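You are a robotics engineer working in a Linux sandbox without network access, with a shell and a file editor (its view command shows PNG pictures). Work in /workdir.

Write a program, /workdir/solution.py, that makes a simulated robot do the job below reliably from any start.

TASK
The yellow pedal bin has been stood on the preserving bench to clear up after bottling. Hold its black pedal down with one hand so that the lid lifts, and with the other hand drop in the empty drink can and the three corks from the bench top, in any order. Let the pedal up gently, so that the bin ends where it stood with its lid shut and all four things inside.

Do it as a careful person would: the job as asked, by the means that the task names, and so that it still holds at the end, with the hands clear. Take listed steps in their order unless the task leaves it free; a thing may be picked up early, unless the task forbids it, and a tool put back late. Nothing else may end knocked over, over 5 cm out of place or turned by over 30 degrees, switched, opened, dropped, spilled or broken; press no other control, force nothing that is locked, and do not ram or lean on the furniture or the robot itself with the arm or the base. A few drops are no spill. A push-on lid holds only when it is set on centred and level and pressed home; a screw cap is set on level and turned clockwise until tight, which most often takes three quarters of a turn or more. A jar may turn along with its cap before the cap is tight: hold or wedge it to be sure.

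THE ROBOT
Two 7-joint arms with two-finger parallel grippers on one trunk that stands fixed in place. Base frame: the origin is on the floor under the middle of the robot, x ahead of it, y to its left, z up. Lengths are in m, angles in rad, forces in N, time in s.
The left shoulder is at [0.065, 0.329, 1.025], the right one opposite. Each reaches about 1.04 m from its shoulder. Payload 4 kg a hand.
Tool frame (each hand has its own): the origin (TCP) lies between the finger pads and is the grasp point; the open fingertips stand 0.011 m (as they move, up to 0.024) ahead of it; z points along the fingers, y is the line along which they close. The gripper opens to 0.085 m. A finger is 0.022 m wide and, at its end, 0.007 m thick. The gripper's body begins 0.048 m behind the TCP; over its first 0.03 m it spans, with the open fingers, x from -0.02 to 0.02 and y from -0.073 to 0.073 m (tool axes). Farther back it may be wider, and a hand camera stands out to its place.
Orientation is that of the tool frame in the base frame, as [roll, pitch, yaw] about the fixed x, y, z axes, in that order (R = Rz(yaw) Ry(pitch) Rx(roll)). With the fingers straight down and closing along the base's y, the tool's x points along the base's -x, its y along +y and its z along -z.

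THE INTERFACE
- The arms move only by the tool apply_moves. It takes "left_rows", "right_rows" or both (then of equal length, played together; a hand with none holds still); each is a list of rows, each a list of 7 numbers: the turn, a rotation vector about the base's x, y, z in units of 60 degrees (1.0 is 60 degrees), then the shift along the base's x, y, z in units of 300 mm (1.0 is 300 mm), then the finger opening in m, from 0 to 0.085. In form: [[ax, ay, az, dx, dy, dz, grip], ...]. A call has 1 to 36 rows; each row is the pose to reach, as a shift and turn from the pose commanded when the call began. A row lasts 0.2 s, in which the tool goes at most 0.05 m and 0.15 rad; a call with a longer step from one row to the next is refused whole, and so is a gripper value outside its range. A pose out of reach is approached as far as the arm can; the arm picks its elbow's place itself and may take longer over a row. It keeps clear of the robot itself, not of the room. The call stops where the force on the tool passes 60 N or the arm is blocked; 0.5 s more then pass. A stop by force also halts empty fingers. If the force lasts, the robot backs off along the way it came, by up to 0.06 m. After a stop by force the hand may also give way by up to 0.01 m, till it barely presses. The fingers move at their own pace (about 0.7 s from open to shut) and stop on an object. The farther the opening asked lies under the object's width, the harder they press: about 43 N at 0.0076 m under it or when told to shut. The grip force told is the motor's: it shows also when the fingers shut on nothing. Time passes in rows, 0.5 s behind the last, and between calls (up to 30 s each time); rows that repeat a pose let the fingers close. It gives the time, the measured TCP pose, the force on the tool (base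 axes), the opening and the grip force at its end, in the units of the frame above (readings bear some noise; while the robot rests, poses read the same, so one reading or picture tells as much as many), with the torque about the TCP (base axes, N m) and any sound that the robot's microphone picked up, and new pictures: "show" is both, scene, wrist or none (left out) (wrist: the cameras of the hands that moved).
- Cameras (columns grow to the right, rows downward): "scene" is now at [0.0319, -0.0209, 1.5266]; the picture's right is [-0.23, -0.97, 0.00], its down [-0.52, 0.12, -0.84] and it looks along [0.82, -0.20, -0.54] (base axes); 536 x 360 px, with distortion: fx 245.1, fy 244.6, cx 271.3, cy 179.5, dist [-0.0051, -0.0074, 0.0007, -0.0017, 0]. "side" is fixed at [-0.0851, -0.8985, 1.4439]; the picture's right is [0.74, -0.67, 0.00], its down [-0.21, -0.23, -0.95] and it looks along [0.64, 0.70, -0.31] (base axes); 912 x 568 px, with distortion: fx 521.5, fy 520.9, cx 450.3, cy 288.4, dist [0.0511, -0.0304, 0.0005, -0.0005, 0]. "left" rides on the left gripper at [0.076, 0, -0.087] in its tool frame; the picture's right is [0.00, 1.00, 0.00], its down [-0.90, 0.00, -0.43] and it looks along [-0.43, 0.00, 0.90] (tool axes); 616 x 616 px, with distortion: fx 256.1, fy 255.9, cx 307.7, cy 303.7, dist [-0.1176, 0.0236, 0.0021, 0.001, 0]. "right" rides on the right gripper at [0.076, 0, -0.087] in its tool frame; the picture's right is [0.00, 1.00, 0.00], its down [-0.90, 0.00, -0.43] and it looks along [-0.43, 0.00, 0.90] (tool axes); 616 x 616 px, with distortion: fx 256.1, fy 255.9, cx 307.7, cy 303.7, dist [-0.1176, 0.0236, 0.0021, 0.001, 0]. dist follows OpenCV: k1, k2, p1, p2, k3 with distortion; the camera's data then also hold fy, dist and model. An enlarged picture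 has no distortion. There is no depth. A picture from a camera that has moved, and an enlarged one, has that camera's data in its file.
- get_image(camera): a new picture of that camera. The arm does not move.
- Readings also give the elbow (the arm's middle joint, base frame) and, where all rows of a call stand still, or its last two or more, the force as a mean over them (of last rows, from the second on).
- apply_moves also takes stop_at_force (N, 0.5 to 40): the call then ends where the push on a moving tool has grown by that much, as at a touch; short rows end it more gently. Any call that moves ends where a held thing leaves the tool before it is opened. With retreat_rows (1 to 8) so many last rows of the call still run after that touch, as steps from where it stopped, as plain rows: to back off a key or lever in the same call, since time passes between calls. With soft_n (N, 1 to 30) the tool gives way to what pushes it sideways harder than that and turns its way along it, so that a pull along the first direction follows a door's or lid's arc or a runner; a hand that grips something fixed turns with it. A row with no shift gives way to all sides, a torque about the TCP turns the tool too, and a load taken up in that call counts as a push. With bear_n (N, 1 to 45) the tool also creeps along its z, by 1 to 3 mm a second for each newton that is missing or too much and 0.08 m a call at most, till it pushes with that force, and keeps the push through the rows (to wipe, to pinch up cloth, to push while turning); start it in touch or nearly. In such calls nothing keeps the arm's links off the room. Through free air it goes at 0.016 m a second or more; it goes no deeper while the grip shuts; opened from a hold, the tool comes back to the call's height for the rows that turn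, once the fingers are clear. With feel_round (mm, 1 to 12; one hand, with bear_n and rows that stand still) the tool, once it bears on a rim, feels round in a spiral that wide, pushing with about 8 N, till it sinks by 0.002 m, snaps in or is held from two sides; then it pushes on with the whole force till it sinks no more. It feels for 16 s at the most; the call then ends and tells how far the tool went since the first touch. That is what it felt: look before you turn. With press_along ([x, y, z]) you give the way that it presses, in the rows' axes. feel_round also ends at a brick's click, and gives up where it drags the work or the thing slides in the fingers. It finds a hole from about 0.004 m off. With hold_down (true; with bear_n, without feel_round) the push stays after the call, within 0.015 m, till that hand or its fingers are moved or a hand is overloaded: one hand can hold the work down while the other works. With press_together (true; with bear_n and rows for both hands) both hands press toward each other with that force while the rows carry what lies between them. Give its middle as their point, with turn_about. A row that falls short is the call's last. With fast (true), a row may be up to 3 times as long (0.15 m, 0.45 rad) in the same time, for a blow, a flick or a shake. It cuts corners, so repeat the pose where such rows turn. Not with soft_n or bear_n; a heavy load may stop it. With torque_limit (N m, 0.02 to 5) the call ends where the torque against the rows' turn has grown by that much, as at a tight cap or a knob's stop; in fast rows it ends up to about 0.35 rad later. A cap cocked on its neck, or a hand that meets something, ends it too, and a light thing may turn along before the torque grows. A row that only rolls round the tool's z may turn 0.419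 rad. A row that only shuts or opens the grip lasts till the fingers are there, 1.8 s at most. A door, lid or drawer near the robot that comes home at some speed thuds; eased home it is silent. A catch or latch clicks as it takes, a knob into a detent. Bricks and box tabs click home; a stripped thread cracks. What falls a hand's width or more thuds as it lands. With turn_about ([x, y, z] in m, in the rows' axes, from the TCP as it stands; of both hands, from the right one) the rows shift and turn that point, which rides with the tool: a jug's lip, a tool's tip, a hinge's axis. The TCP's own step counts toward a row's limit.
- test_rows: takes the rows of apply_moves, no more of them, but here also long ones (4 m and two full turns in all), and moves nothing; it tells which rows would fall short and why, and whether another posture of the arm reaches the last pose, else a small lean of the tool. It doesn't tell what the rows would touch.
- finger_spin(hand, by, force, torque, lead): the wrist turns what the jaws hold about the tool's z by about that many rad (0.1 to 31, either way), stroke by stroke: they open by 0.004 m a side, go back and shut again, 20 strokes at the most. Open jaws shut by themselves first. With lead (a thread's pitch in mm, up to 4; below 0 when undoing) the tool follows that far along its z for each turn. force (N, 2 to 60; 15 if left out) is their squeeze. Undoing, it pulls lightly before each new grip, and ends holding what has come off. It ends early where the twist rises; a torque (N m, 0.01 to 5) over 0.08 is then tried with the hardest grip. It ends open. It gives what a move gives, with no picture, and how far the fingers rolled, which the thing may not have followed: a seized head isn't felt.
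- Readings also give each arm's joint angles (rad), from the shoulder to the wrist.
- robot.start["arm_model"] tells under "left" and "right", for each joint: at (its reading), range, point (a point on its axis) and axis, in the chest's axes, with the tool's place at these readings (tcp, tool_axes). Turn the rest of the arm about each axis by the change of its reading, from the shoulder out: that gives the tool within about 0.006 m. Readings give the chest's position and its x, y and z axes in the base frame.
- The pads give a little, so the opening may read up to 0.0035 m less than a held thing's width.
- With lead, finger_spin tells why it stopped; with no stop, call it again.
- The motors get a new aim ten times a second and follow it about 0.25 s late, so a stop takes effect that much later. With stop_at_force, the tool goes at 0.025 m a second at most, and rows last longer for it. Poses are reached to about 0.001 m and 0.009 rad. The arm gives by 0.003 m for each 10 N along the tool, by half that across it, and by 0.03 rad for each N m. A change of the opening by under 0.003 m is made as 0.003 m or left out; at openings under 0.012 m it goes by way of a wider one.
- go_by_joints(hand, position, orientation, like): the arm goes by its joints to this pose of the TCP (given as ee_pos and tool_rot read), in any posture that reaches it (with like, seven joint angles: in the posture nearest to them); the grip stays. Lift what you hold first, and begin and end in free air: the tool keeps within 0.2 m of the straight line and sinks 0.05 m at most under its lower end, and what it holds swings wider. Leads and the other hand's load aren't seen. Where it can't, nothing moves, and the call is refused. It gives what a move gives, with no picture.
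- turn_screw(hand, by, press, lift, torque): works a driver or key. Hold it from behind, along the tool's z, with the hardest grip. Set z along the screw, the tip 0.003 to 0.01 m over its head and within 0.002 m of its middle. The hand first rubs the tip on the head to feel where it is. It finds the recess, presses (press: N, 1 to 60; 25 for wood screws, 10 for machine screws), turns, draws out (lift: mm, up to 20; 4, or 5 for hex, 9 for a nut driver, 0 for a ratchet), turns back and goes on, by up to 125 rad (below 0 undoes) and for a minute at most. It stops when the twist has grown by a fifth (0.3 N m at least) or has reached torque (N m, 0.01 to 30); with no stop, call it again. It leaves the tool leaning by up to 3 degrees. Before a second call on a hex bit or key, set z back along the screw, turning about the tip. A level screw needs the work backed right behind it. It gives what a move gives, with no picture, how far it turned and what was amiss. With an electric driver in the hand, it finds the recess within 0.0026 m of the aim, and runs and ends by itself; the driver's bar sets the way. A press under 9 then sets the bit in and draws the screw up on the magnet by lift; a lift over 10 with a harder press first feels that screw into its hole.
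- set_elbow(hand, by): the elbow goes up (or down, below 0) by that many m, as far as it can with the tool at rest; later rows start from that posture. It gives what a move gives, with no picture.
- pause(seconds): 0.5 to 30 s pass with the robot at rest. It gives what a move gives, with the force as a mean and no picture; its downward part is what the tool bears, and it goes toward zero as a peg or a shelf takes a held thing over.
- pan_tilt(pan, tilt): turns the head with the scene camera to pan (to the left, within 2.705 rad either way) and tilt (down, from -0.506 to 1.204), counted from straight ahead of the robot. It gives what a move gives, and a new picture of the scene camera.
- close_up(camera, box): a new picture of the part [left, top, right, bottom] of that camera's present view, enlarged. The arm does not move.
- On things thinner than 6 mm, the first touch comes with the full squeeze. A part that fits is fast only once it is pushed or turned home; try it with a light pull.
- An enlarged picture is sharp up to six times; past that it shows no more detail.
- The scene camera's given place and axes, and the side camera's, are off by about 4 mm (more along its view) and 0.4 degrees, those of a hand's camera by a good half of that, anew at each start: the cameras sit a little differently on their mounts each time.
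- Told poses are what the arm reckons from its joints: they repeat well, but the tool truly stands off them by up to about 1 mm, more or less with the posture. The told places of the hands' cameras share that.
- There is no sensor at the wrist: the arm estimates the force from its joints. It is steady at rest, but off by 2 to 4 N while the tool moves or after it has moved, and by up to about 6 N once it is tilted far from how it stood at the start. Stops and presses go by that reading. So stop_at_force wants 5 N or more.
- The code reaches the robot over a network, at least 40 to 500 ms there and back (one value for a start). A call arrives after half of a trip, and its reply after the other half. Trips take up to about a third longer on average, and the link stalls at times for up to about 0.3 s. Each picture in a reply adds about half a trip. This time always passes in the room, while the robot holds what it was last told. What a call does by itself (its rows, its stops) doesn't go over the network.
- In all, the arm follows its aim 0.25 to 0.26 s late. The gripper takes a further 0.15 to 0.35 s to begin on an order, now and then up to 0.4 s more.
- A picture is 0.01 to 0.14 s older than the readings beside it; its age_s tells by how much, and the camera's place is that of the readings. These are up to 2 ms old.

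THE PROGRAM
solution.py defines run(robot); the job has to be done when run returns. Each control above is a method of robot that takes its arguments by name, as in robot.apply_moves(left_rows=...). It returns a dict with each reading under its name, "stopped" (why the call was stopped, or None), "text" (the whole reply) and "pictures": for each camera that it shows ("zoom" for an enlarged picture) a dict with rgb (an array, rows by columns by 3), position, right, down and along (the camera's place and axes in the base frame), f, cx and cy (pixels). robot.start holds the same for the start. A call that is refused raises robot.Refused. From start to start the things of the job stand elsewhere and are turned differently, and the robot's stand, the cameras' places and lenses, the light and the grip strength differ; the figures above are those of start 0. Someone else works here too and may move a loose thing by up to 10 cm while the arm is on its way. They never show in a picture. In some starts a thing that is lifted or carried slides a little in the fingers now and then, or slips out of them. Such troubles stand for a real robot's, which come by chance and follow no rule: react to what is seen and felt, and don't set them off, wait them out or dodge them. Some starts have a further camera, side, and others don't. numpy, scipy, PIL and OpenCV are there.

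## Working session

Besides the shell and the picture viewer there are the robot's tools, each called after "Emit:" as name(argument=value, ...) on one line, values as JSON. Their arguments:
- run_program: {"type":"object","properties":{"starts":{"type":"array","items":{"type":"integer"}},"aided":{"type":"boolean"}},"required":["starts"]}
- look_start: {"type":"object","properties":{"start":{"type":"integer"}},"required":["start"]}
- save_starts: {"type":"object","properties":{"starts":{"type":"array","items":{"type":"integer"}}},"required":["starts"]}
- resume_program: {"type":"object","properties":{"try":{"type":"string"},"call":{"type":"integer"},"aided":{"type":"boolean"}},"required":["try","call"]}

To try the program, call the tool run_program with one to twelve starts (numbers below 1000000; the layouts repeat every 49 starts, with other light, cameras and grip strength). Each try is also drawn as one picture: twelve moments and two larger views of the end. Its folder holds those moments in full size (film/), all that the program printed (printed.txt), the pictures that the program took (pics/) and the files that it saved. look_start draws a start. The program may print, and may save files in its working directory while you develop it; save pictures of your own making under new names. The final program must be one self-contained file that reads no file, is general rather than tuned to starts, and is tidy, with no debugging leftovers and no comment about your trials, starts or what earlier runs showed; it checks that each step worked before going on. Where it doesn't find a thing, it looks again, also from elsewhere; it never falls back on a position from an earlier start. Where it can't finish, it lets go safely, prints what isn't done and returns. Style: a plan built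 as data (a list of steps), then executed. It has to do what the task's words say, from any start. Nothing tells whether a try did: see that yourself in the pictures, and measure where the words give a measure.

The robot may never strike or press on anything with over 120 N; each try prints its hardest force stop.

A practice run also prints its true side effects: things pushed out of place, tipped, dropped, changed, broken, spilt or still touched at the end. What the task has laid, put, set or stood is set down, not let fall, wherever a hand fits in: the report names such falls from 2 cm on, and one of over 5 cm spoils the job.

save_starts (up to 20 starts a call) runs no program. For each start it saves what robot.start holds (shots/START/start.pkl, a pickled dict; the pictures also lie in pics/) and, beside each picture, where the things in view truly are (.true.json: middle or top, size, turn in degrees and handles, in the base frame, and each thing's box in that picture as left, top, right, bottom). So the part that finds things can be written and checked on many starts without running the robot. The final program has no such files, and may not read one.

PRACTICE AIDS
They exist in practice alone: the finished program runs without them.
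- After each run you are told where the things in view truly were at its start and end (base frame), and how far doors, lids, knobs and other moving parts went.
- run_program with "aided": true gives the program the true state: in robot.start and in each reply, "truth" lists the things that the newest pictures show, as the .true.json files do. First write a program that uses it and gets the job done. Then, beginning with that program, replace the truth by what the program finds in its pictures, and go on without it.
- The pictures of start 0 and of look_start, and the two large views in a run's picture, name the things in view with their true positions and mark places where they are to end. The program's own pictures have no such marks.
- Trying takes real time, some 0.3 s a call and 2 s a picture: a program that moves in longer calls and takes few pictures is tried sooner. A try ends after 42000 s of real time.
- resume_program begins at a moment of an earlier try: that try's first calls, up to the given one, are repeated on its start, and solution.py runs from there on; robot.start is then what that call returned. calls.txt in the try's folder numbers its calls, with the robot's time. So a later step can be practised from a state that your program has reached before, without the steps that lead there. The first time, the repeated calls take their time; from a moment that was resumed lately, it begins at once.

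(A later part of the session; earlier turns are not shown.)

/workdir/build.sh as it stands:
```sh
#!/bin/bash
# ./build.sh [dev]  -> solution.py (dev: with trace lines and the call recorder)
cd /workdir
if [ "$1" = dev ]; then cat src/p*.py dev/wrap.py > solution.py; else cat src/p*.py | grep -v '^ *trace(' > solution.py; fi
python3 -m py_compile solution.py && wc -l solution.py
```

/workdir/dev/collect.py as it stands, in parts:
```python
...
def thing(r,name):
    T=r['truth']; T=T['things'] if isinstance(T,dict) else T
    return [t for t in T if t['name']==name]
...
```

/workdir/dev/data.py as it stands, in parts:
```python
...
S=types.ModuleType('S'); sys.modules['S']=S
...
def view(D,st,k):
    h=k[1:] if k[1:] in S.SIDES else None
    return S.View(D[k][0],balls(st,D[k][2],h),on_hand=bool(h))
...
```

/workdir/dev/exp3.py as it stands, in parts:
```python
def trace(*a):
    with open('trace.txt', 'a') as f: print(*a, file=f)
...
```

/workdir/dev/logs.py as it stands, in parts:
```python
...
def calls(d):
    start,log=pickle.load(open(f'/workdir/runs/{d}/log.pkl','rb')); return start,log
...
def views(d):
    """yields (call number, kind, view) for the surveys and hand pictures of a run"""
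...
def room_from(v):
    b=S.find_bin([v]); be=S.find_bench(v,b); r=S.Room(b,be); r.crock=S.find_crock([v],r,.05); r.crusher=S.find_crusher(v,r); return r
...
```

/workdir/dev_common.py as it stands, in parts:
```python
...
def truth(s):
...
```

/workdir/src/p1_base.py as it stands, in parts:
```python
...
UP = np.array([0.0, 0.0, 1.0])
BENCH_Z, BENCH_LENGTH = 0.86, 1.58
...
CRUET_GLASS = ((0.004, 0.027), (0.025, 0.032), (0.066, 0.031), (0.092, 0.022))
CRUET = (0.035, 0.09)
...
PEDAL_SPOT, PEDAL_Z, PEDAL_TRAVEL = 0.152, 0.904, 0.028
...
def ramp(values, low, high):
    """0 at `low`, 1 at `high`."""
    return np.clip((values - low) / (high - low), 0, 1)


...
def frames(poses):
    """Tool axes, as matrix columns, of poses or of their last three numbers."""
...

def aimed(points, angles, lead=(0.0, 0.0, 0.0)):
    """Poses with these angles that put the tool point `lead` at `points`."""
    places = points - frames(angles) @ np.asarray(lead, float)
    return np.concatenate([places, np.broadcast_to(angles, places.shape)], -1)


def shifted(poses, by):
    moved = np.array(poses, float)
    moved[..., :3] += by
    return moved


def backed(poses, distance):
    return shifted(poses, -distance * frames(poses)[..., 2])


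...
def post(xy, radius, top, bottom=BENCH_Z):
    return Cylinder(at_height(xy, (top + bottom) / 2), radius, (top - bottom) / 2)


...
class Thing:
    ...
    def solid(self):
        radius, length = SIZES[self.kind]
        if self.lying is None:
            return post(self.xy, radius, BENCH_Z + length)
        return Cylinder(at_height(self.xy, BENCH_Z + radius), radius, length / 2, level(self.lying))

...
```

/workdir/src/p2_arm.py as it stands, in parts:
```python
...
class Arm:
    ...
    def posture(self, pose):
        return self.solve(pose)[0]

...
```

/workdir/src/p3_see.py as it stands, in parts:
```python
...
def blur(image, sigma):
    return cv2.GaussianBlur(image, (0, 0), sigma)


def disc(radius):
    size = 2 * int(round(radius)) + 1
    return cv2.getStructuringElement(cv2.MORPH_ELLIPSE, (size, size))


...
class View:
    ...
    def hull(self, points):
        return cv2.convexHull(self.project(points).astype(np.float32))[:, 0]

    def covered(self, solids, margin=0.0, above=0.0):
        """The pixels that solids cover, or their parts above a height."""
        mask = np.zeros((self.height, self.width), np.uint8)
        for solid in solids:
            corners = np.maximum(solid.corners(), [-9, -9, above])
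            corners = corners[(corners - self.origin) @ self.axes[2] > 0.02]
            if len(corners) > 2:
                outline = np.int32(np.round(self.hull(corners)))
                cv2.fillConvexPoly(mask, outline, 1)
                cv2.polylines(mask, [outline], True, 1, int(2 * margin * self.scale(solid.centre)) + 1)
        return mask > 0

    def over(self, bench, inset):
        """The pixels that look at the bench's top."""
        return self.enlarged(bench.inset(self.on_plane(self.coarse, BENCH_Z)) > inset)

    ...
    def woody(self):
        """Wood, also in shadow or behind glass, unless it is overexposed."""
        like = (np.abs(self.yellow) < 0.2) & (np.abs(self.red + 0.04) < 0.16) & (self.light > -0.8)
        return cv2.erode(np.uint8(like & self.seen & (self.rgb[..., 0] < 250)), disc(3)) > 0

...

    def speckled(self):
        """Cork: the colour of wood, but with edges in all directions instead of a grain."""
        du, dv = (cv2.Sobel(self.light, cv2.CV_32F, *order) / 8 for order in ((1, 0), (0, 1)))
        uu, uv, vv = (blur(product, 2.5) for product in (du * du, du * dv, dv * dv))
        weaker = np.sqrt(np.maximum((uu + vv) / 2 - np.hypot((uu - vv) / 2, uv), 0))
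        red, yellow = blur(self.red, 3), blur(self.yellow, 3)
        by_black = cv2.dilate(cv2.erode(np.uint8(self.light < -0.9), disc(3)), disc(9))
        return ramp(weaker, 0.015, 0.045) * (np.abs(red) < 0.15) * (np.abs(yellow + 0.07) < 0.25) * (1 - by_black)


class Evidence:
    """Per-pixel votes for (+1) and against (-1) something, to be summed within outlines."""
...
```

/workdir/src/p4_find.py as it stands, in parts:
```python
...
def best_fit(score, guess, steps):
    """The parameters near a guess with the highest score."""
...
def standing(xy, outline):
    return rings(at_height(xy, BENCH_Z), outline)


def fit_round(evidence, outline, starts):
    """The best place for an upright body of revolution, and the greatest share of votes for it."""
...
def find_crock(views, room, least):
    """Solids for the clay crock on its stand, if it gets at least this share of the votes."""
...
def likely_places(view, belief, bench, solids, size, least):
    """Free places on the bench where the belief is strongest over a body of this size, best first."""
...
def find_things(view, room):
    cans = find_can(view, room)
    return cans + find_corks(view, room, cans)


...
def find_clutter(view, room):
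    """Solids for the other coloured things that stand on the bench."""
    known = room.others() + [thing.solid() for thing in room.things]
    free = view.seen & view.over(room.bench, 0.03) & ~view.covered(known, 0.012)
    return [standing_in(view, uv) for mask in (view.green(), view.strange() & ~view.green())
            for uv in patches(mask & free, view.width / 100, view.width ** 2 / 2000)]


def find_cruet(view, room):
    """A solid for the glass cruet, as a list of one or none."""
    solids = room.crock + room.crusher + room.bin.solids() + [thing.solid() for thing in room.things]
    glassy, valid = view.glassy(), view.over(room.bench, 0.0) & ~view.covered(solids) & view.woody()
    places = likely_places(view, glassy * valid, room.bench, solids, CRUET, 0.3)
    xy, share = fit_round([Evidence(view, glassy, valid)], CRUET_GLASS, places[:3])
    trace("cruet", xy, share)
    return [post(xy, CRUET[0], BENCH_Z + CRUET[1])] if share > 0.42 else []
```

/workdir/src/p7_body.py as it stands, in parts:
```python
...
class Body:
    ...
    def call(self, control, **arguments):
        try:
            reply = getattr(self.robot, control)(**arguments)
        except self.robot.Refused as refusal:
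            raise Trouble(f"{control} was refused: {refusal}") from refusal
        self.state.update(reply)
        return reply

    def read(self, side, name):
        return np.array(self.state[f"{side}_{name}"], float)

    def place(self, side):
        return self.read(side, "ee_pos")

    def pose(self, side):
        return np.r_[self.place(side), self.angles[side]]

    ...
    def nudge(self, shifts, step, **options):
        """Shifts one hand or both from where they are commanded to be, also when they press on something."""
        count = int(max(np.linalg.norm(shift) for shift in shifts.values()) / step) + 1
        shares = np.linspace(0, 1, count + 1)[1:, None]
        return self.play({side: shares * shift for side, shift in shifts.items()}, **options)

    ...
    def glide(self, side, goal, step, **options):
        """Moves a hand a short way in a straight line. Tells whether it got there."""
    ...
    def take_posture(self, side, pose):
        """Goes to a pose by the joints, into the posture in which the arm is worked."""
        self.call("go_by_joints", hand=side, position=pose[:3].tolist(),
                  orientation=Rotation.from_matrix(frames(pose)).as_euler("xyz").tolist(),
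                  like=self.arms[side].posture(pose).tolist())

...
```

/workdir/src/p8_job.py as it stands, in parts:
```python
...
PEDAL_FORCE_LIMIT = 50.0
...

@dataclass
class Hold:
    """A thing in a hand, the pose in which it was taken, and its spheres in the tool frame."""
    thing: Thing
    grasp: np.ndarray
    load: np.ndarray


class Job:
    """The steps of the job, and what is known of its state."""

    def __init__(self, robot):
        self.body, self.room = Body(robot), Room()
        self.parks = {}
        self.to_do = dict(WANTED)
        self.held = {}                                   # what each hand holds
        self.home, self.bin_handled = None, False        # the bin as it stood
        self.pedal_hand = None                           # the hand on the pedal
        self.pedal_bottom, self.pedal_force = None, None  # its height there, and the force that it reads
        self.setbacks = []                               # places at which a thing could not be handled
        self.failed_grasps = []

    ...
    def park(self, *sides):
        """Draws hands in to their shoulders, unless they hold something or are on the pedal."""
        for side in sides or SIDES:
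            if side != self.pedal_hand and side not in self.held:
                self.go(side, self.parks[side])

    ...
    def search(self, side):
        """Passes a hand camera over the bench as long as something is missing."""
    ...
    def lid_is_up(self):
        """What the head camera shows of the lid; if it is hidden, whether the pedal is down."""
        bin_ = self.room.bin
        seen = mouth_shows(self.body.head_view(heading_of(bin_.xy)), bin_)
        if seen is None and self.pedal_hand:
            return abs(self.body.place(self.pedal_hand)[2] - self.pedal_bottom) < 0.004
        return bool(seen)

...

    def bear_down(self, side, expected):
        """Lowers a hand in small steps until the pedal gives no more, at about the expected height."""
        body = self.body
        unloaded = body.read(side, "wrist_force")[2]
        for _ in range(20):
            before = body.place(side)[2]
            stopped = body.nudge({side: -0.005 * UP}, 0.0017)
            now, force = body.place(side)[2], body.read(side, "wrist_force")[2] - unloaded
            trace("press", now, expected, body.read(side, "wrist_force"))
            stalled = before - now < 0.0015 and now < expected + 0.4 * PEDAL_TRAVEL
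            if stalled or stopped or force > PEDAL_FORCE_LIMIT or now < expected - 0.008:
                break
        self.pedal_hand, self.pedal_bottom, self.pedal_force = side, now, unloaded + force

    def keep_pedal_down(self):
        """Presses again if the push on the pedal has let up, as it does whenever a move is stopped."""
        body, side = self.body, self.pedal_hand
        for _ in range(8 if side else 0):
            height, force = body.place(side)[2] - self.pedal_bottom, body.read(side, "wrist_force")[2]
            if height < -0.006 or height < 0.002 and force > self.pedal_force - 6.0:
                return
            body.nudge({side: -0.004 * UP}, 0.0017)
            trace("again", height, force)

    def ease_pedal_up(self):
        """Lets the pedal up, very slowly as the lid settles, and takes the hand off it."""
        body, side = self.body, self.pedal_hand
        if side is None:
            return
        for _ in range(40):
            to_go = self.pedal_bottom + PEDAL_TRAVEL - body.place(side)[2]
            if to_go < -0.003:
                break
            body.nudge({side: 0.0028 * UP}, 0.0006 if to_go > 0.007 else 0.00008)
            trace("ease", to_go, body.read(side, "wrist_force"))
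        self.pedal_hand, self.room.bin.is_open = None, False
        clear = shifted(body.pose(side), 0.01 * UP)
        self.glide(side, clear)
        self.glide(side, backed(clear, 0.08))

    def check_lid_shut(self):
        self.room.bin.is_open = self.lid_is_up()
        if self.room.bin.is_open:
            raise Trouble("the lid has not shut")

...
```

View /workdir/view/a.png

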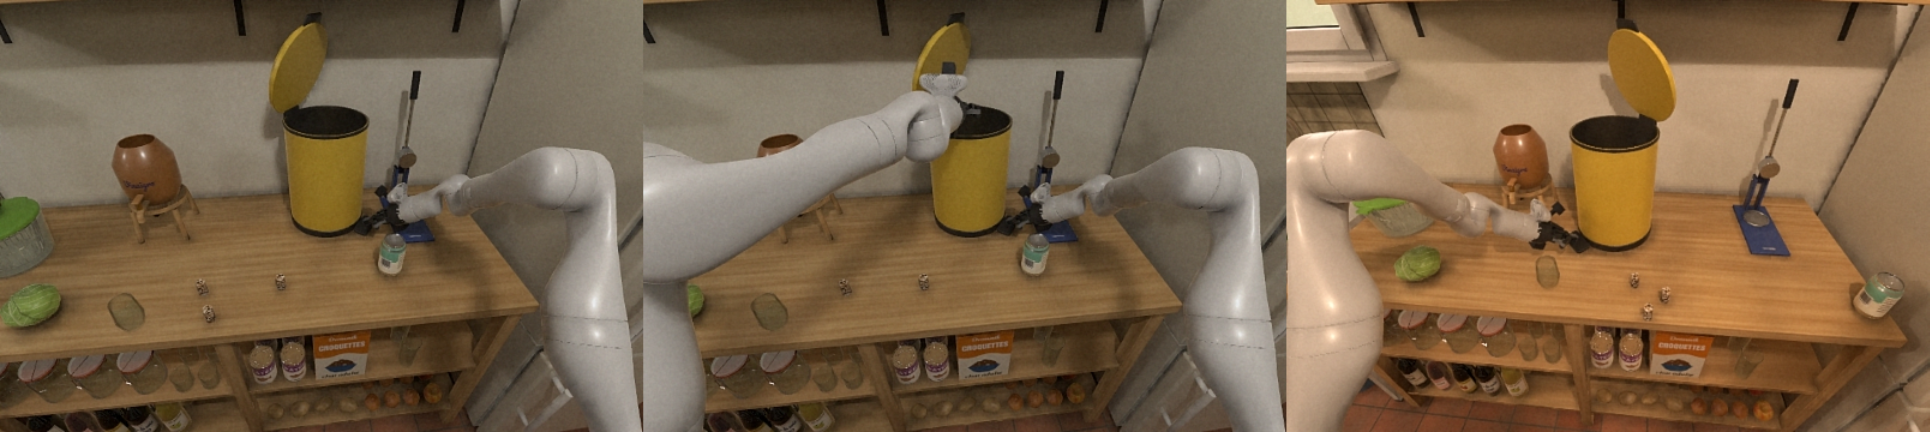

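```bash
cd /workdir; cp -r src src_bak4; python3 - <<'E'
import re
p='src/p8_job.py'; s=open(p).read()
old=s[s.index("    def bear_down("):s.index("    def keep_pedal_down(")]
new='''    def bear_down(self, side, expected):
        """Lowers a hand in small steps until the pedal gives no more, at about the expected height."""
        body = self.body
        unloaded, stalls = body.read(side, "wrist_force")[2], []
        for _ in range(24):
            before = body.place(side)[2]
            stopped = body.nudge({side: -0.005 * UP}, 0.0017)
            now, force = body.place(side)[2], body.read(side, "wrist_force")[2]
            trace("press", now, expected, body.read(side, "wrist_force"))
            stalls += [now] * bool(before - now < 0.0015)
            here = sum(height < now + 0.002 for height in stalls)
            at_end = here >= (1 if now < expected + 0.005 else 3) and now < expected + 0.4 * PEDAL_TRAVEL
            if at_end or stopped or force - unloaded > PEDAL_FORCE_LIMIT or now < expected - 0.008:
                break
        top = min([now + PEDAL_TRAVEL] + [height for height in stalls[:1] if height > now + 0.5 * PEDAL_TRAVEL])
        self.pressed = Press(side, top, now, force)

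'''
s=s.replace(old,new)
s=s.replace('''        self.pedal_hand = None                           # the hand on the pedal
        self.pedal_bottom, self.pedal_force = None, None  # its height there, and the force that it reads
''','''        self.pressed = None                              # the press on the pedal
''')
s=s.replace('''class Job:
''','''@dataclass
class Press:
    """A hand on the pedal, its heights at both ends of the travel, and the force that it reads at the bottom."""
    side: str
    top: float
    bottom: float
    force: float


class Job:
''')
s=s.replace('''            if side != self.pedal_hand and side not in self.held:''','''            if side not in self.held and not (self.pressed and self.pressed.side == side):''')
s=s.replace('''        if seen is None and self.pedal_hand:
            return abs(self.body.place(self.pedal_hand)[2] - self.pedal_bottom) < 0.004''','''        if seen is None and self.pressed:
            return abs(self.body.place(self.pressed.side)[2] - self.pressed.bottom) < 0.008''')
old=s[s.index("    def keep_pedal_down("):s.index("    def check_lid_shut(")]
new='''    def keep_pedal_down(self):
        """Presses again if the push on the pedal has let up, as it does whenever a move is stopped."""
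        body, press = self.body, self.pressed
        for _ in range(8 if press else 0):
            height, force = body.place(press.side)[2] - press.bottom, body.read(press.side, "wrist_force")[2]
            if height < -0.006 or height < 0.002 and force > press.force - 6.0:
                return
            body.nudge({press.side: -0.004 * UP}, 0.0017)
            trace("again", height, force)

    def ease_pedal_up(self):
        """Lets the pedal up, very slowly as the lid settles, and takes the hand off it."""
        if not self.pressed:
            return
        body, side = self.body, self.pressed.side
        for _ in range(40):
            to_go = self.pressed.top - body.place(side)[2]
            if to_go < -0.003:
                break
            body.nudge({side: 0.0028 * UP}, 0.0006 if to_go > 0.008 else 0.00008)
            trace("ease", to_go, body.read(side, "wrist_force"))
        self.pressed, self.room.bin.is_open = None, False
        clear = shifted(body.pose(side), 0.01 * UP)
        self.glide(side, clear)
        self.glide(side, backed(clear, 0.08))

'''
s=s.replace(old,new)
open(p,'w').write(s)
p='src/p7_body.py'; s=open(p).read()
s=s.replace('''        self.call("go_by_joints", hand=side, position=pose[:3].tolist(),
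                  orientation=Rotation.from_matrix(frames(pose)).as_euler("xyz").tolist(),
                  like=self.arms[side].posture(pose).tolist())''','''        self.call("go_by_joints", hand=side, position=pose[:3].tolist(), orientation=roll_pitch_yaw(frames(pose)),
                  like=self.arms[side].posture(pose).tolist())''')
open(p,'w').write(s)
p='src/p1_base.py'; s=open(p).read()
s=s.replace('''def aimed(points''','''def roll_pitch_yaw(axes):
    """The robot's angles for these tool axes, also where the tool's x is upright."""
    yaw, pitch = np.arctan2(axes[1, 0], axes[0, 0]), np.arctan2(-axes[2, 0], np.hypot(*axes[:2, 0]))
    rolled = Rotation.from_euler("yz", [pitch, yaw]).as_matrix().T @ axes
    return [float(angle) for angle in (np.arctan2(rolled[2, 1], rolled[1, 1]), pitch, yaw)]


def aimed(points''')
open(p,'w').write(s)
E
grep -n "pedal_hand\|pedal_bottom\|pedal_force" src/p8_job.py; cd dev; python3 - <<'E'
from data import *
from scipy.spatial.transform import Rotation as R
rng=np.random.default_rng(0); worst=0
for i in range(2000):
    a=rng.uniform(-180,180,3)
    if i%3==0: a[1:]=0
    if i%7==0: a[1:]=(90,0)
    M=S.frames(a); e=S.roll_pitch_yaw(M); worst=max(worst,np.abs(R.from_euler('xyz',e).as_matrix()-M).max())
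print(worst)
E
cat t_over.py
```

```text
519:            + [(job.press_pedal, approach.pedal_hand)]
520:            + [(job.drop_in, OTHER[approach.pedal_hand], thing) for thing in approach.things])
5.551115123125783e-16
from logs import *
S.trace=print
tiles=[]
for d in sys.argv[1:]:
    V=list(views(d)); sv=[f for n,k,f in V if k=='survey'][0](); room=room_from(sv)
    room.things=S.find_things(sv,room); room.clutter=S.find_clutter(sv,room); print(d,'head cruet'); S.find_cruet(sv,room)
    for h in S.SIDES:
        v=[f for n,k,f in V if k==h][0](); v.on_hand=False
        b=S.find_bin([v],room.bin); print(h,'bin',b and b.xy-room.bin.xy)
        room.crock=room.crock or S.find_crock([sv,v],room,.05)
        room.clutter+=S.find_clutter(v,room); room.cruet=S.find_cruet(v,room)
        o=draw(v,room,room.things); o[~v.seen]//=2
        tiles+=[cv2.resize(o,(400,400)),cv2.resize(np.uint8(np.dstack([v.glassy()*255]*3)),(400,400))]
    print([(c.centre.round(2).tolist(),round(c.radius,3),round(c.half*2,2)) for c in room.clutter])
cv2.imwrite('../view/b.png',np.vstack([np.hstack(tiles[i:i+4]) for i in range(0,len(tiles),4)])[...,::-1])
```

```bash
cd /workdir/dev; cat > t_ring.py <<'E'
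from logs import *
S.trace=lambda *a:None
TRUE={1:(0.165,0.612),22:(0.283,0.566),42:(.55,.214),33:(.6,.122),47:(.506,.41),19:(.55,.416),4:(.55,.38),36:(.6,.388),43:(.6,.197),34:(.55,.22)}
def outline_share(v,lines,xy):
    h=v.hull(S.standing(xy,S.CRUET_GLASS)).astype(float)
    pts=np.concatenate([np.linspace(a,b,max(int(np.linalg.norm(a-b)),1),endpoint=False) for a,b in zip(h,np.roll(h,-1,0))])
    return S.map_coordinates(lines,pts.T[::-1],order=1).mean()
tiles=[]
for d in sys.argv[1:]:
    s=int(d.split('start')[1])
    V=list(views(d)); sv=[f for n,k,f in V if k=='survey'][0](); room=room_from(sv)
    room.things=S.find_things(sv,room); room.clutter=S.find_clutter(sv,room)
    for h in ('head','left'):
        v=sv if h=='head' else [f for n,k,f in V if k==h][0](); v.on_hand=False
        room.crock=room.crock or S.find_crock([sv,v],room,.05)
        solids=room.crock+room.crusher+room.bin.solids()+[t.solid() for t in room.things]
        glassy,valid=v.glassy(),v.over(room.bench,0.)&~v.covered(solids)&v.woody()
        lines=S.ramp(S.blur(v.light,4)-S.blur(v.light,1),0.03,0.09)*v.woody()
        lines=cv2.dilate(lines.astype(np.float32),S.disc(2))
        places=S.likely_places(v,glassy*valid,room.bench,solids,S.CRUET,0.2)
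        E=S.Evidence(v,glassy,valid); print(d,h)
        o=v.rgb.copy()
        for p in places:
            xy,sh=S.fit_round([E],S.CRUET_GLASS,[p])
            xy2=S.best_fit(lambda x:outline_share(v,lines,x),xy,(.005,.005))
            print('   ',xy,'err %.3f'%np.linalg.norm(xy-TRUE[s]),'share %.2f outline %.2f -> %.2f %.3f'%(sh,outline_share(v,lines,xy),outline_share(v,lines,xy2),np.linalg.norm(xy2-TRUE[s])))
            cv2.polylines(o,[np.int32(v.hull(S.standing(xy,S.CRUET_GLASS)))],True,(0,255,255),1)
        if h=='left': tiles+=[o,np.uint8(np.dstack([glassy*255,lines*255,0*lines]))]
cv2.imwrite('../view/b.png',cv2.resize(np.vstack([np.hstack(tiles[i:i+4]) for i in range(0,len(tiles),4)]),None,fx=.75,fy=.75)[...,::-1])
E
python3 t_ring.py 021_start1 019_start22 021_start42 021_start33
```

```text
021_start1 head
    [0.508 0.553] err 0.348 share 0.08 outline 0.05 -> 0.05 0.352
    [-0.048  0.778] err 0.270 share 0.07 outline 0.04 -> 0.04 0.279
    [-0.211  0.954] err 0.508 share 0.09 outline 0.01 -> 0.04 0.509
021_start1 left
    [-0.123  0.842] err 0.369 share 0.66 outline 0.00 -> 0.05 0.387
    [0.386 0.659] err 0.226 share -0.02 outline 0.00 -> 0.00 0.226
    [0.054 1.148] err 0.547 share 0.22 outline 0.16 -> 0.24 0.515
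    [0.016 0.777] err 0.222 share 0.16 outline 0.08 -> 0.09 0.215
    [0.17  0.608] err 0.006 share -0.12 outline 0.71 -> 0.88 0.006
    [0.281 0.711] err 0.153 share -0.19 outline 0.00 -> 0.00 0.153
    [0.016 0.776] err 0.222 share 0.16 outline 0.08 -> 0.09 0.216
    [0.088 0.643] err 0.083 share -0.47 outline 0.01 -> 0.18 0.059
019_start22 head
    [0.28 0.56] err 0.007 share 0.38 outline 0.28 -> 0.36 0.007
    [-0.164  0.969] err 0.602 share 0.13 outline 0.01 -> 0.01 0.614
    [-0.164  0.969] err 0.602 share 0.13 outline 0.01 -> 0.01 0.614
019_start22 left
    [0.286 0.568] err 0.004 share 0.34 outline 0.78 -> 0.88 0.004
    [0.117 0.894] err 0.368 share 0.17 outline 0.05 -> 0.21 0.295
    [0.566 0.538] err 0.284 share 0.03 outline 0.02 -> 0.09 0.256
    [0.276 0.793] err 0.227 share -0.10 outline 0.01 -> 0.15 0.180
    [-0.061  0.854] err 0.449 share 0.06 outline 0.00 -> 0.04 0.468
    [0.095 1.178] err 0.640 share 0.13 outline 0.19 -> 0.21 0.638
    [0.271 1.334] err 0.768 share 0.00 outline 0.10 -> 0.11 0.791
021_start42 head
    [0.554 0.218] err 0.006 share 0.89 outline 0.52 -> 0.57 0.008
    [0.539 0.553] err 0.339 share 0.18 outline 0.02 -> 0.07 0.344
    [0.831 0.755] err 0.610 share 0.06 outline 0.10 -> 0.13 0.608
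    [0.539 0.553] err 0.339 share 0.18 outline 0.02 -> 0.07 0.344
    [1.017 0.446] err 0.521 share 0.01 outline 0.11 -> 0.12 0.524
    [0.538 0.833] err 0.619 share 0.09 outline 0.05 -> 0.06 0.615
021_start42 left
    [0.616 0.655] err 0.445 share 0.28 outline 0.09 -> 0.22 0.474
    [0.555 0.209] err 0.007 share 0.01 outline 0.70 -> 0.91 0.002
    [0.738 0.11 ] err 0.215 share -0.08 outline 0.03 -> 0.08 0.201
    [0.738 0.222] err 0.188 share -0.31 outline 0.00 -> 0.00 0.188
    [0.689 0.325] err 0.178 share -0.24 outline 0.00 -> 0.00 0.178
    [0.737 0.518] err 0.357 share -0.61 outline 0.01 -> 0.11 0.356
021_start33 head
    [0.596 0.128] err 0.007 share 0.87 outline 0.49 -> 0.54 0.006
    [0.883 0.718] err 0.659 share 0.11 outline 0.08 -> 0.09 0.657
    [0.58  0.517] err 0.396 share 0.10 outline 0.06 -> 0.08 0.396
    [0.58  0.518] err 0.397 share 0.10 outline 0.05 -> 0.08 0.396
    [0.983 0.448] err 0.502 share 0.03 outline 0.18 -> 0.28 0.503
    [0.581 0.784] err 0.662 share 0.05 outline 0.01 -> 0.03 0.671
021_start33 left
    [0.597 0.127] err 0.006 share 0.77 outline 0.62 -> 0.75 0.004
    [0.636 0.547] err 0.426 share 0.07 outline 0.05 -> 0.09 0.439
    [0.635 0.544] err 0.423 share 0.07 outline 0.04 -> 0.08 0.427
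    [0.561 0.569] err 0.449 share 0.00 outline 0.08 -> 0.24 0.452
    [0.527 0.54 ] err 0.424 share 0.04 outline 0.08 -> 0.18 0.420
    [0.822 0.072] err 0.228 share -0.45 outline 0.01 -> 0.01 0.231
    [ 0.601 -0.138] err 0.260 share -0.42 outline 0.16 -> 0.20 0.238
    [0.786 0.799] err 0.702 share 0.13 outline 0.07 -> 0.10 0.705
```

View /workdir/view/b.png

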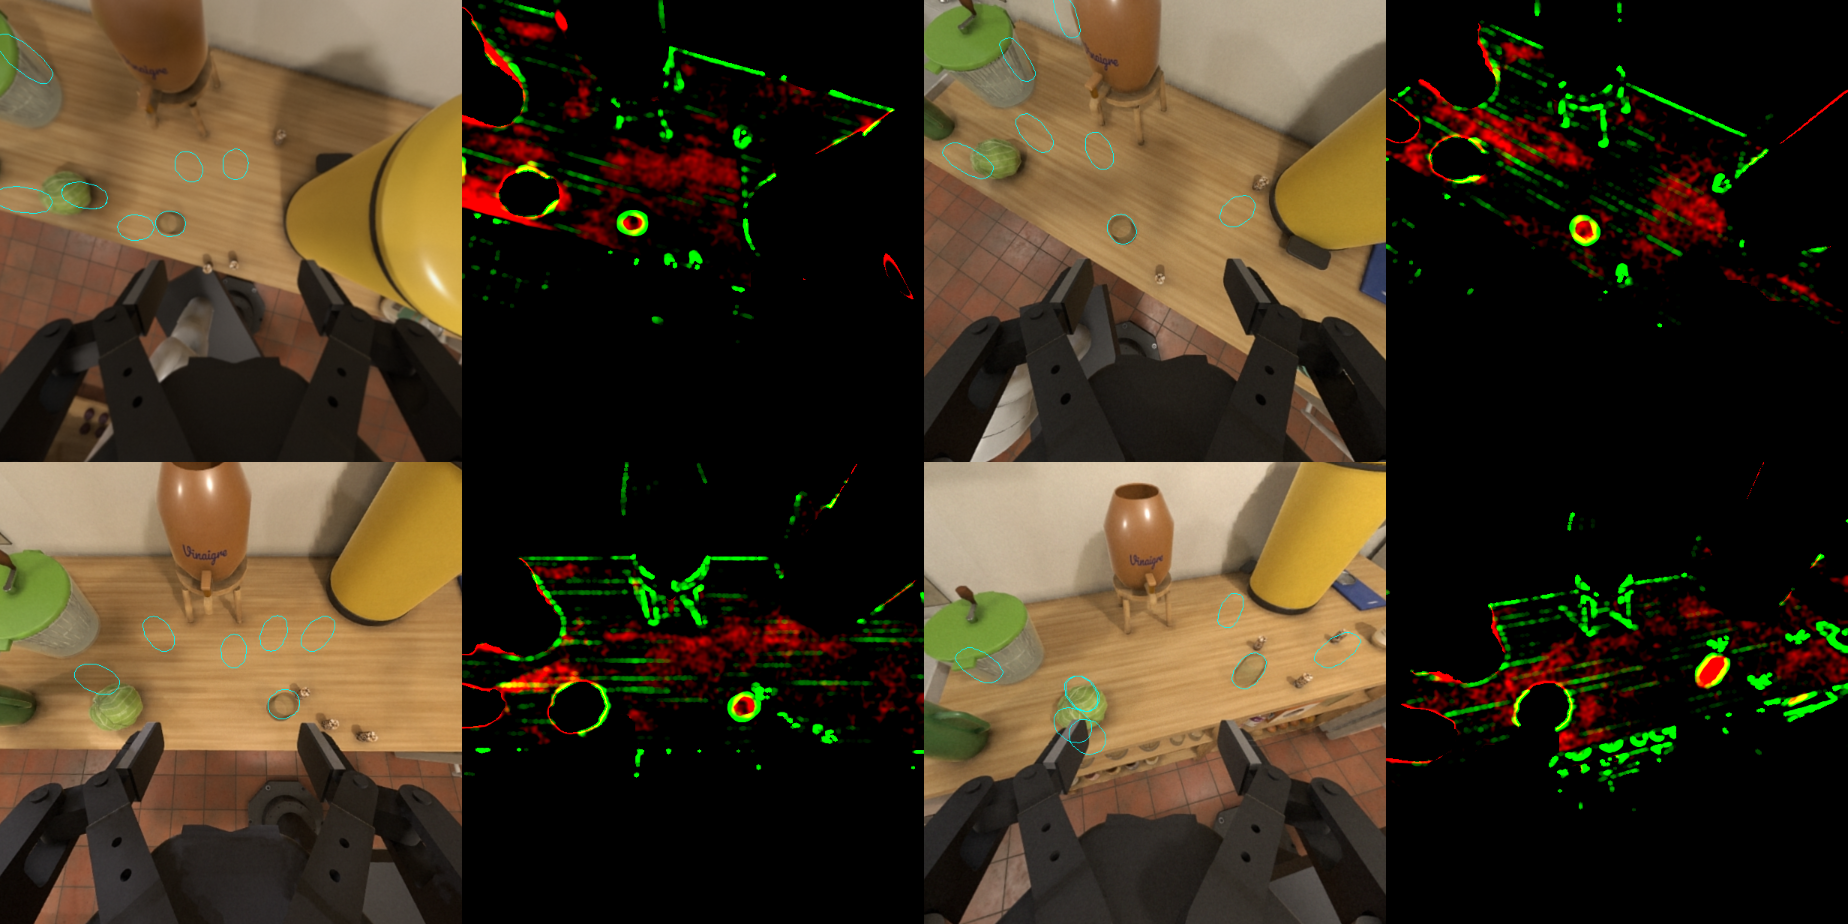

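```bash
cd /workdir; python3 - <<'E'
p='src/p3_see.py'; s=open(p).read()
s=s.replace('''    def covered(self, solids''','''    def along_outline(self, image, points):
        """The mean of an image along the outline of a convex body."""
        mask = cv2.polylines(np.zeros(image.shape, np.uint8), [np.int32(np.round(self.hull(points)))], True, 1)
        return float(image[mask > 0].mean()) if mask.any() else 0.0

    def covered(self, solids''')
s=s.replace('''    def speckled(self):''','''    def dark_lines(self):
        """Thin dark lines on the wood, such as the outline of a glass."""
        lines = ramp(blur(self.light, 4) - blur(self.light, 1), 0.03, 0.09) * self.woody()
        return cv2.dilate(np.float32(lines), disc(2))

    def speckled(self):''')
open(p,'w').write(s)
p='src/p4_find.py'; s=open(p).read()
old=s[s.index("def find_cruet("):]
new='''def find_cruet(view, room):
    """A solid for the glass cruet, known by its tint and its outline, as a list of one or none."""
    solids = room.crock + room.crusher + room.bin.solids() + [thing.solid() for thing in room.things]
    tint, lines = view.glassy(), view.dark_lines()
    valid = view.over(room.bench, 0.0) & ~view.covered(solids) & view.woody()
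    evidence, best = Evidence(view, tint, valid), (0.85, [])
    for place in likely_places(view, (tint + lines) * valid, room.bench, solids, CRUET, 0.3):
        xy, share = fit_round([evidence], CRUET_GLASS, [place])
        score = share + 2 * view.along_outline(lines, standing(xy, CRUET_GLASS))
        trace("cruet", xy, share, score)
        best = max(best, (score, [post(xy, CRUET[0], BENCH_Z + CRUET[1])]), key=lambda fit: fit[0])
    return best[1]
'''
s=s.replace(old,new)
open(p,'w').write(s)
E
cd dev; cat > t_ring2.py <<'E'
from logs import *
import os
L=[]
S.trace=lambda *a:L.append(a) if a[0]=='cruet' else None
def true_cruet(lay):
    T=truth(lay) if False else None
txt=open('/workdir/starts.txt').read().split('== ')
TRUE={1:(0.165,0.612),22:(0.283,0.566)}
for b in txt[1:]:
    m=re.search(r'cruet \[([-\d.]+), ([-\d.]+)',b)
    if m: TRUE[int(b.split()[0])%49]=(float(m[1]),float(m[2]))
for d in sorted(glob.glob('/workdir/runs/01[579]_*')+glob.glob('/workdir/runs/021_*')):
    d=os.path.basename(d)
    if not os.path.exists(f'/workdir/runs/{d}/log.pkl'): continue
    s=int(d.split('start')[1])%49
    start,log=calls(d)
    V=list(views(d)); svs=[(n,f) for n,k,f in V if k=='survey']
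    sv=svs[0][1](); room=room_from(sv); room.things=S.find_things(sv,room)
    todo=[('head',sv)]
    first=[(n,f) for n,k,f in V if k=='left']
    if first and first[0][0]<svs[0][0]+12 and s in(1,22):
        v=first[0][1](); v.on_hand=False; todo.append(('left',v))
    for h,v in todo:
        L.clear(); t0=time.time(); c=S.find_cruet(v,room)
        e=[np.linalg.norm(a[1]-TRUE.get(s,(9,9))) for a in L]
        print(d,h,'true',[(round(a[3],2),i) for i,(a,x) in enumerate(zip(L,e)) if x<.03][:2],'false %.2f'%max([a[3] for a,x in zip(L,e) if x>=.03],default=0),'%.1fs'%(time.time()-t0))
E
python3 t_ring2.py
```

```text
015_start0 head true [] false 1.81 0.1s
015_start2 head true [] false 1.59 0.1s
015_start5 head true [] false 1.73 0.1s
015_start9 head true [] false 1.75 0.1s
017_start1 head true [] false 0.13 0.1s
017_start19 head true [] false 1.67 0.1s
017_start33 head true [] false 1.76 0.1s
017_start35 head true [] false 1.72 0.1s
017_start36 head true [] false 1.48 0.1s
017_start4 head true [] false 1.55 0.1s
017_start45 head true [] false 1.21 0.1s
017_start6 head true [] false 1.52 0.1s
019_start1 head true [] false 0.13 0.1s
019_start1 left true [(1.62, 1)] false 0.66 0.1s
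019_start19 head true [] false 1.63 0.1s
019_start22 head true [(0.95, 0)] false 0.14 0.1s
019_start22 left true [(1.83, 0)] false 0.42 0.1s
019_start33 head true [] false 1.81 0.1s
019_start36 head true [] false 1.58 0.1s
019_start4 head true [] false 1.52 0.1s
019_start43 head true [] false 2.25 0.1s
019_start6 head true [] false 1.49 0.1s
021_start1 head true [] false 0.18 0.1s
021_start1 left true [(1.31, 0)] false 0.66 0.1s
021_start33 head true [] false 1.71 0.1s
021_start34 head true [] false 1.68 0.1s
021_start36 head true [] false 1.52 0.1s
021_start4 head true [] false 1.51 0.1s
021_start42 head true [] false 1.89 0.1s
021_start43 head true [] false 2.26 0.1s
021_start47 head true [] false 1.55 0.1s
```

```bash
cd /workdir/dev; cat ../dev_common.py; python3 - <<'E'
s=open('t_ring2.py').read()
a=s.index("def true_cruet"); b=s.index("for d in sorted")
s=s[:a]+'''TRUE={1:(0.165,0.612),22:(0.283,0.566)}
for lay in range(49):
    for t in truth(lay):
        if t['name']=='vinegar cruet': TRUE[lay]=t['centre'][:2]
'''+s[b:]
open('t_ring2.py','w').write(s)
E
python3 t_ring2.py
```

```text
import pickle, json, glob, numpy as np
def load(s):
    return pickle.load(open(f'/workdir/shots/{s}/start.pkl','rb'))
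def truth(s):
    out=[];seen=set()
    for f in sorted(glob.glob(f'/workdir/shots/{s}/pics/*.true.json')):
        for t in json.load(open(f))['things']:
            k=(t['name'],tuple(t['centre']))
            if k in seen: continue
            seen.add(k); out.append(t)
    return out
015_start0 head true [(1.81, 0)] false 0.46 0.1s
015_start2 head true [(1.59, 0)] false 0.35 0.1s
015_start5 head true [(1.73, 0)] false 0.31 0.1s
015_start9 head true [(1.75, 0)] false 0.47 0.1s
017_start1 head true [] false 0.13 0.1s
017_start19 head true [(1.67, 0)] false 0.37 0.1s
017_start33 head true [(1.76, 0)] false 0.70 0.1s
017_start35 head true [(1.72, 0)] false 0.34 0.1s
017_start36 head true [(1.48, 0)] false 0.72 0.1s
017_start4 head true [(1.55, 0)] false 0.42 0.1s
017_start45 head true [(1.21, 0)] false 0.41 0.1s
017_start6 head true [(1.52, 0)] false 0.35 0.1s
019_start1 head true [] false 0.13 0.1s
019_start1 left true [(1.62, 1)] false 0.66 0.1s
019_start19 head true [(1.63, 0)] false 0.35 0.1s
019_start22 head true [(0.95, 0)] false 0.14 0.1s
019_start22 left true [(1.83, 0)] false 0.42 0.1s
019_start33 head true [(1.81, 0)] false 0.64 0.1s
019_start36 head true [(1.58, 0)] false 0.30 0.1s
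019_start4 head true [(1.52, 0)] false 0.45 0.1s
019_start43 head true [(2.25, 0)] false 0.64 0.1s
019_start6 head true [(1.49, 0)] false 0.36 0.1s
021_start1 head true [] false 0.18 0.1s
021_start1 left true [(1.31, 0)] false 0.66 0.1s
021_start33 head true [(1.71, 0)] false 0.61 0.1s
021_start34 head true [(1.68, 0)] false 0.39 0.1s
021_start36 head true [(1.52, 0)] false 0.25 0.1s
021_start4 head true [(1.51, 0)] false 0.42 0.1s
021_start42 head true [(1.89, 0)] false 0.69 0.1s
021_start43 head true [(2.26, 0)] false 0.42 0.1s
021_start47 head true [(1.55, 0)] false 0.57 0.1s
```

```bash
cd /workdir; sed -i 's/Evidence(view, tint, valid), (0.85, \[\])/Evidence(view, tint, valid), (0.9, [])/' src/p4_find.py; ./build.sh dev
```

```text
1936 solution.py
```

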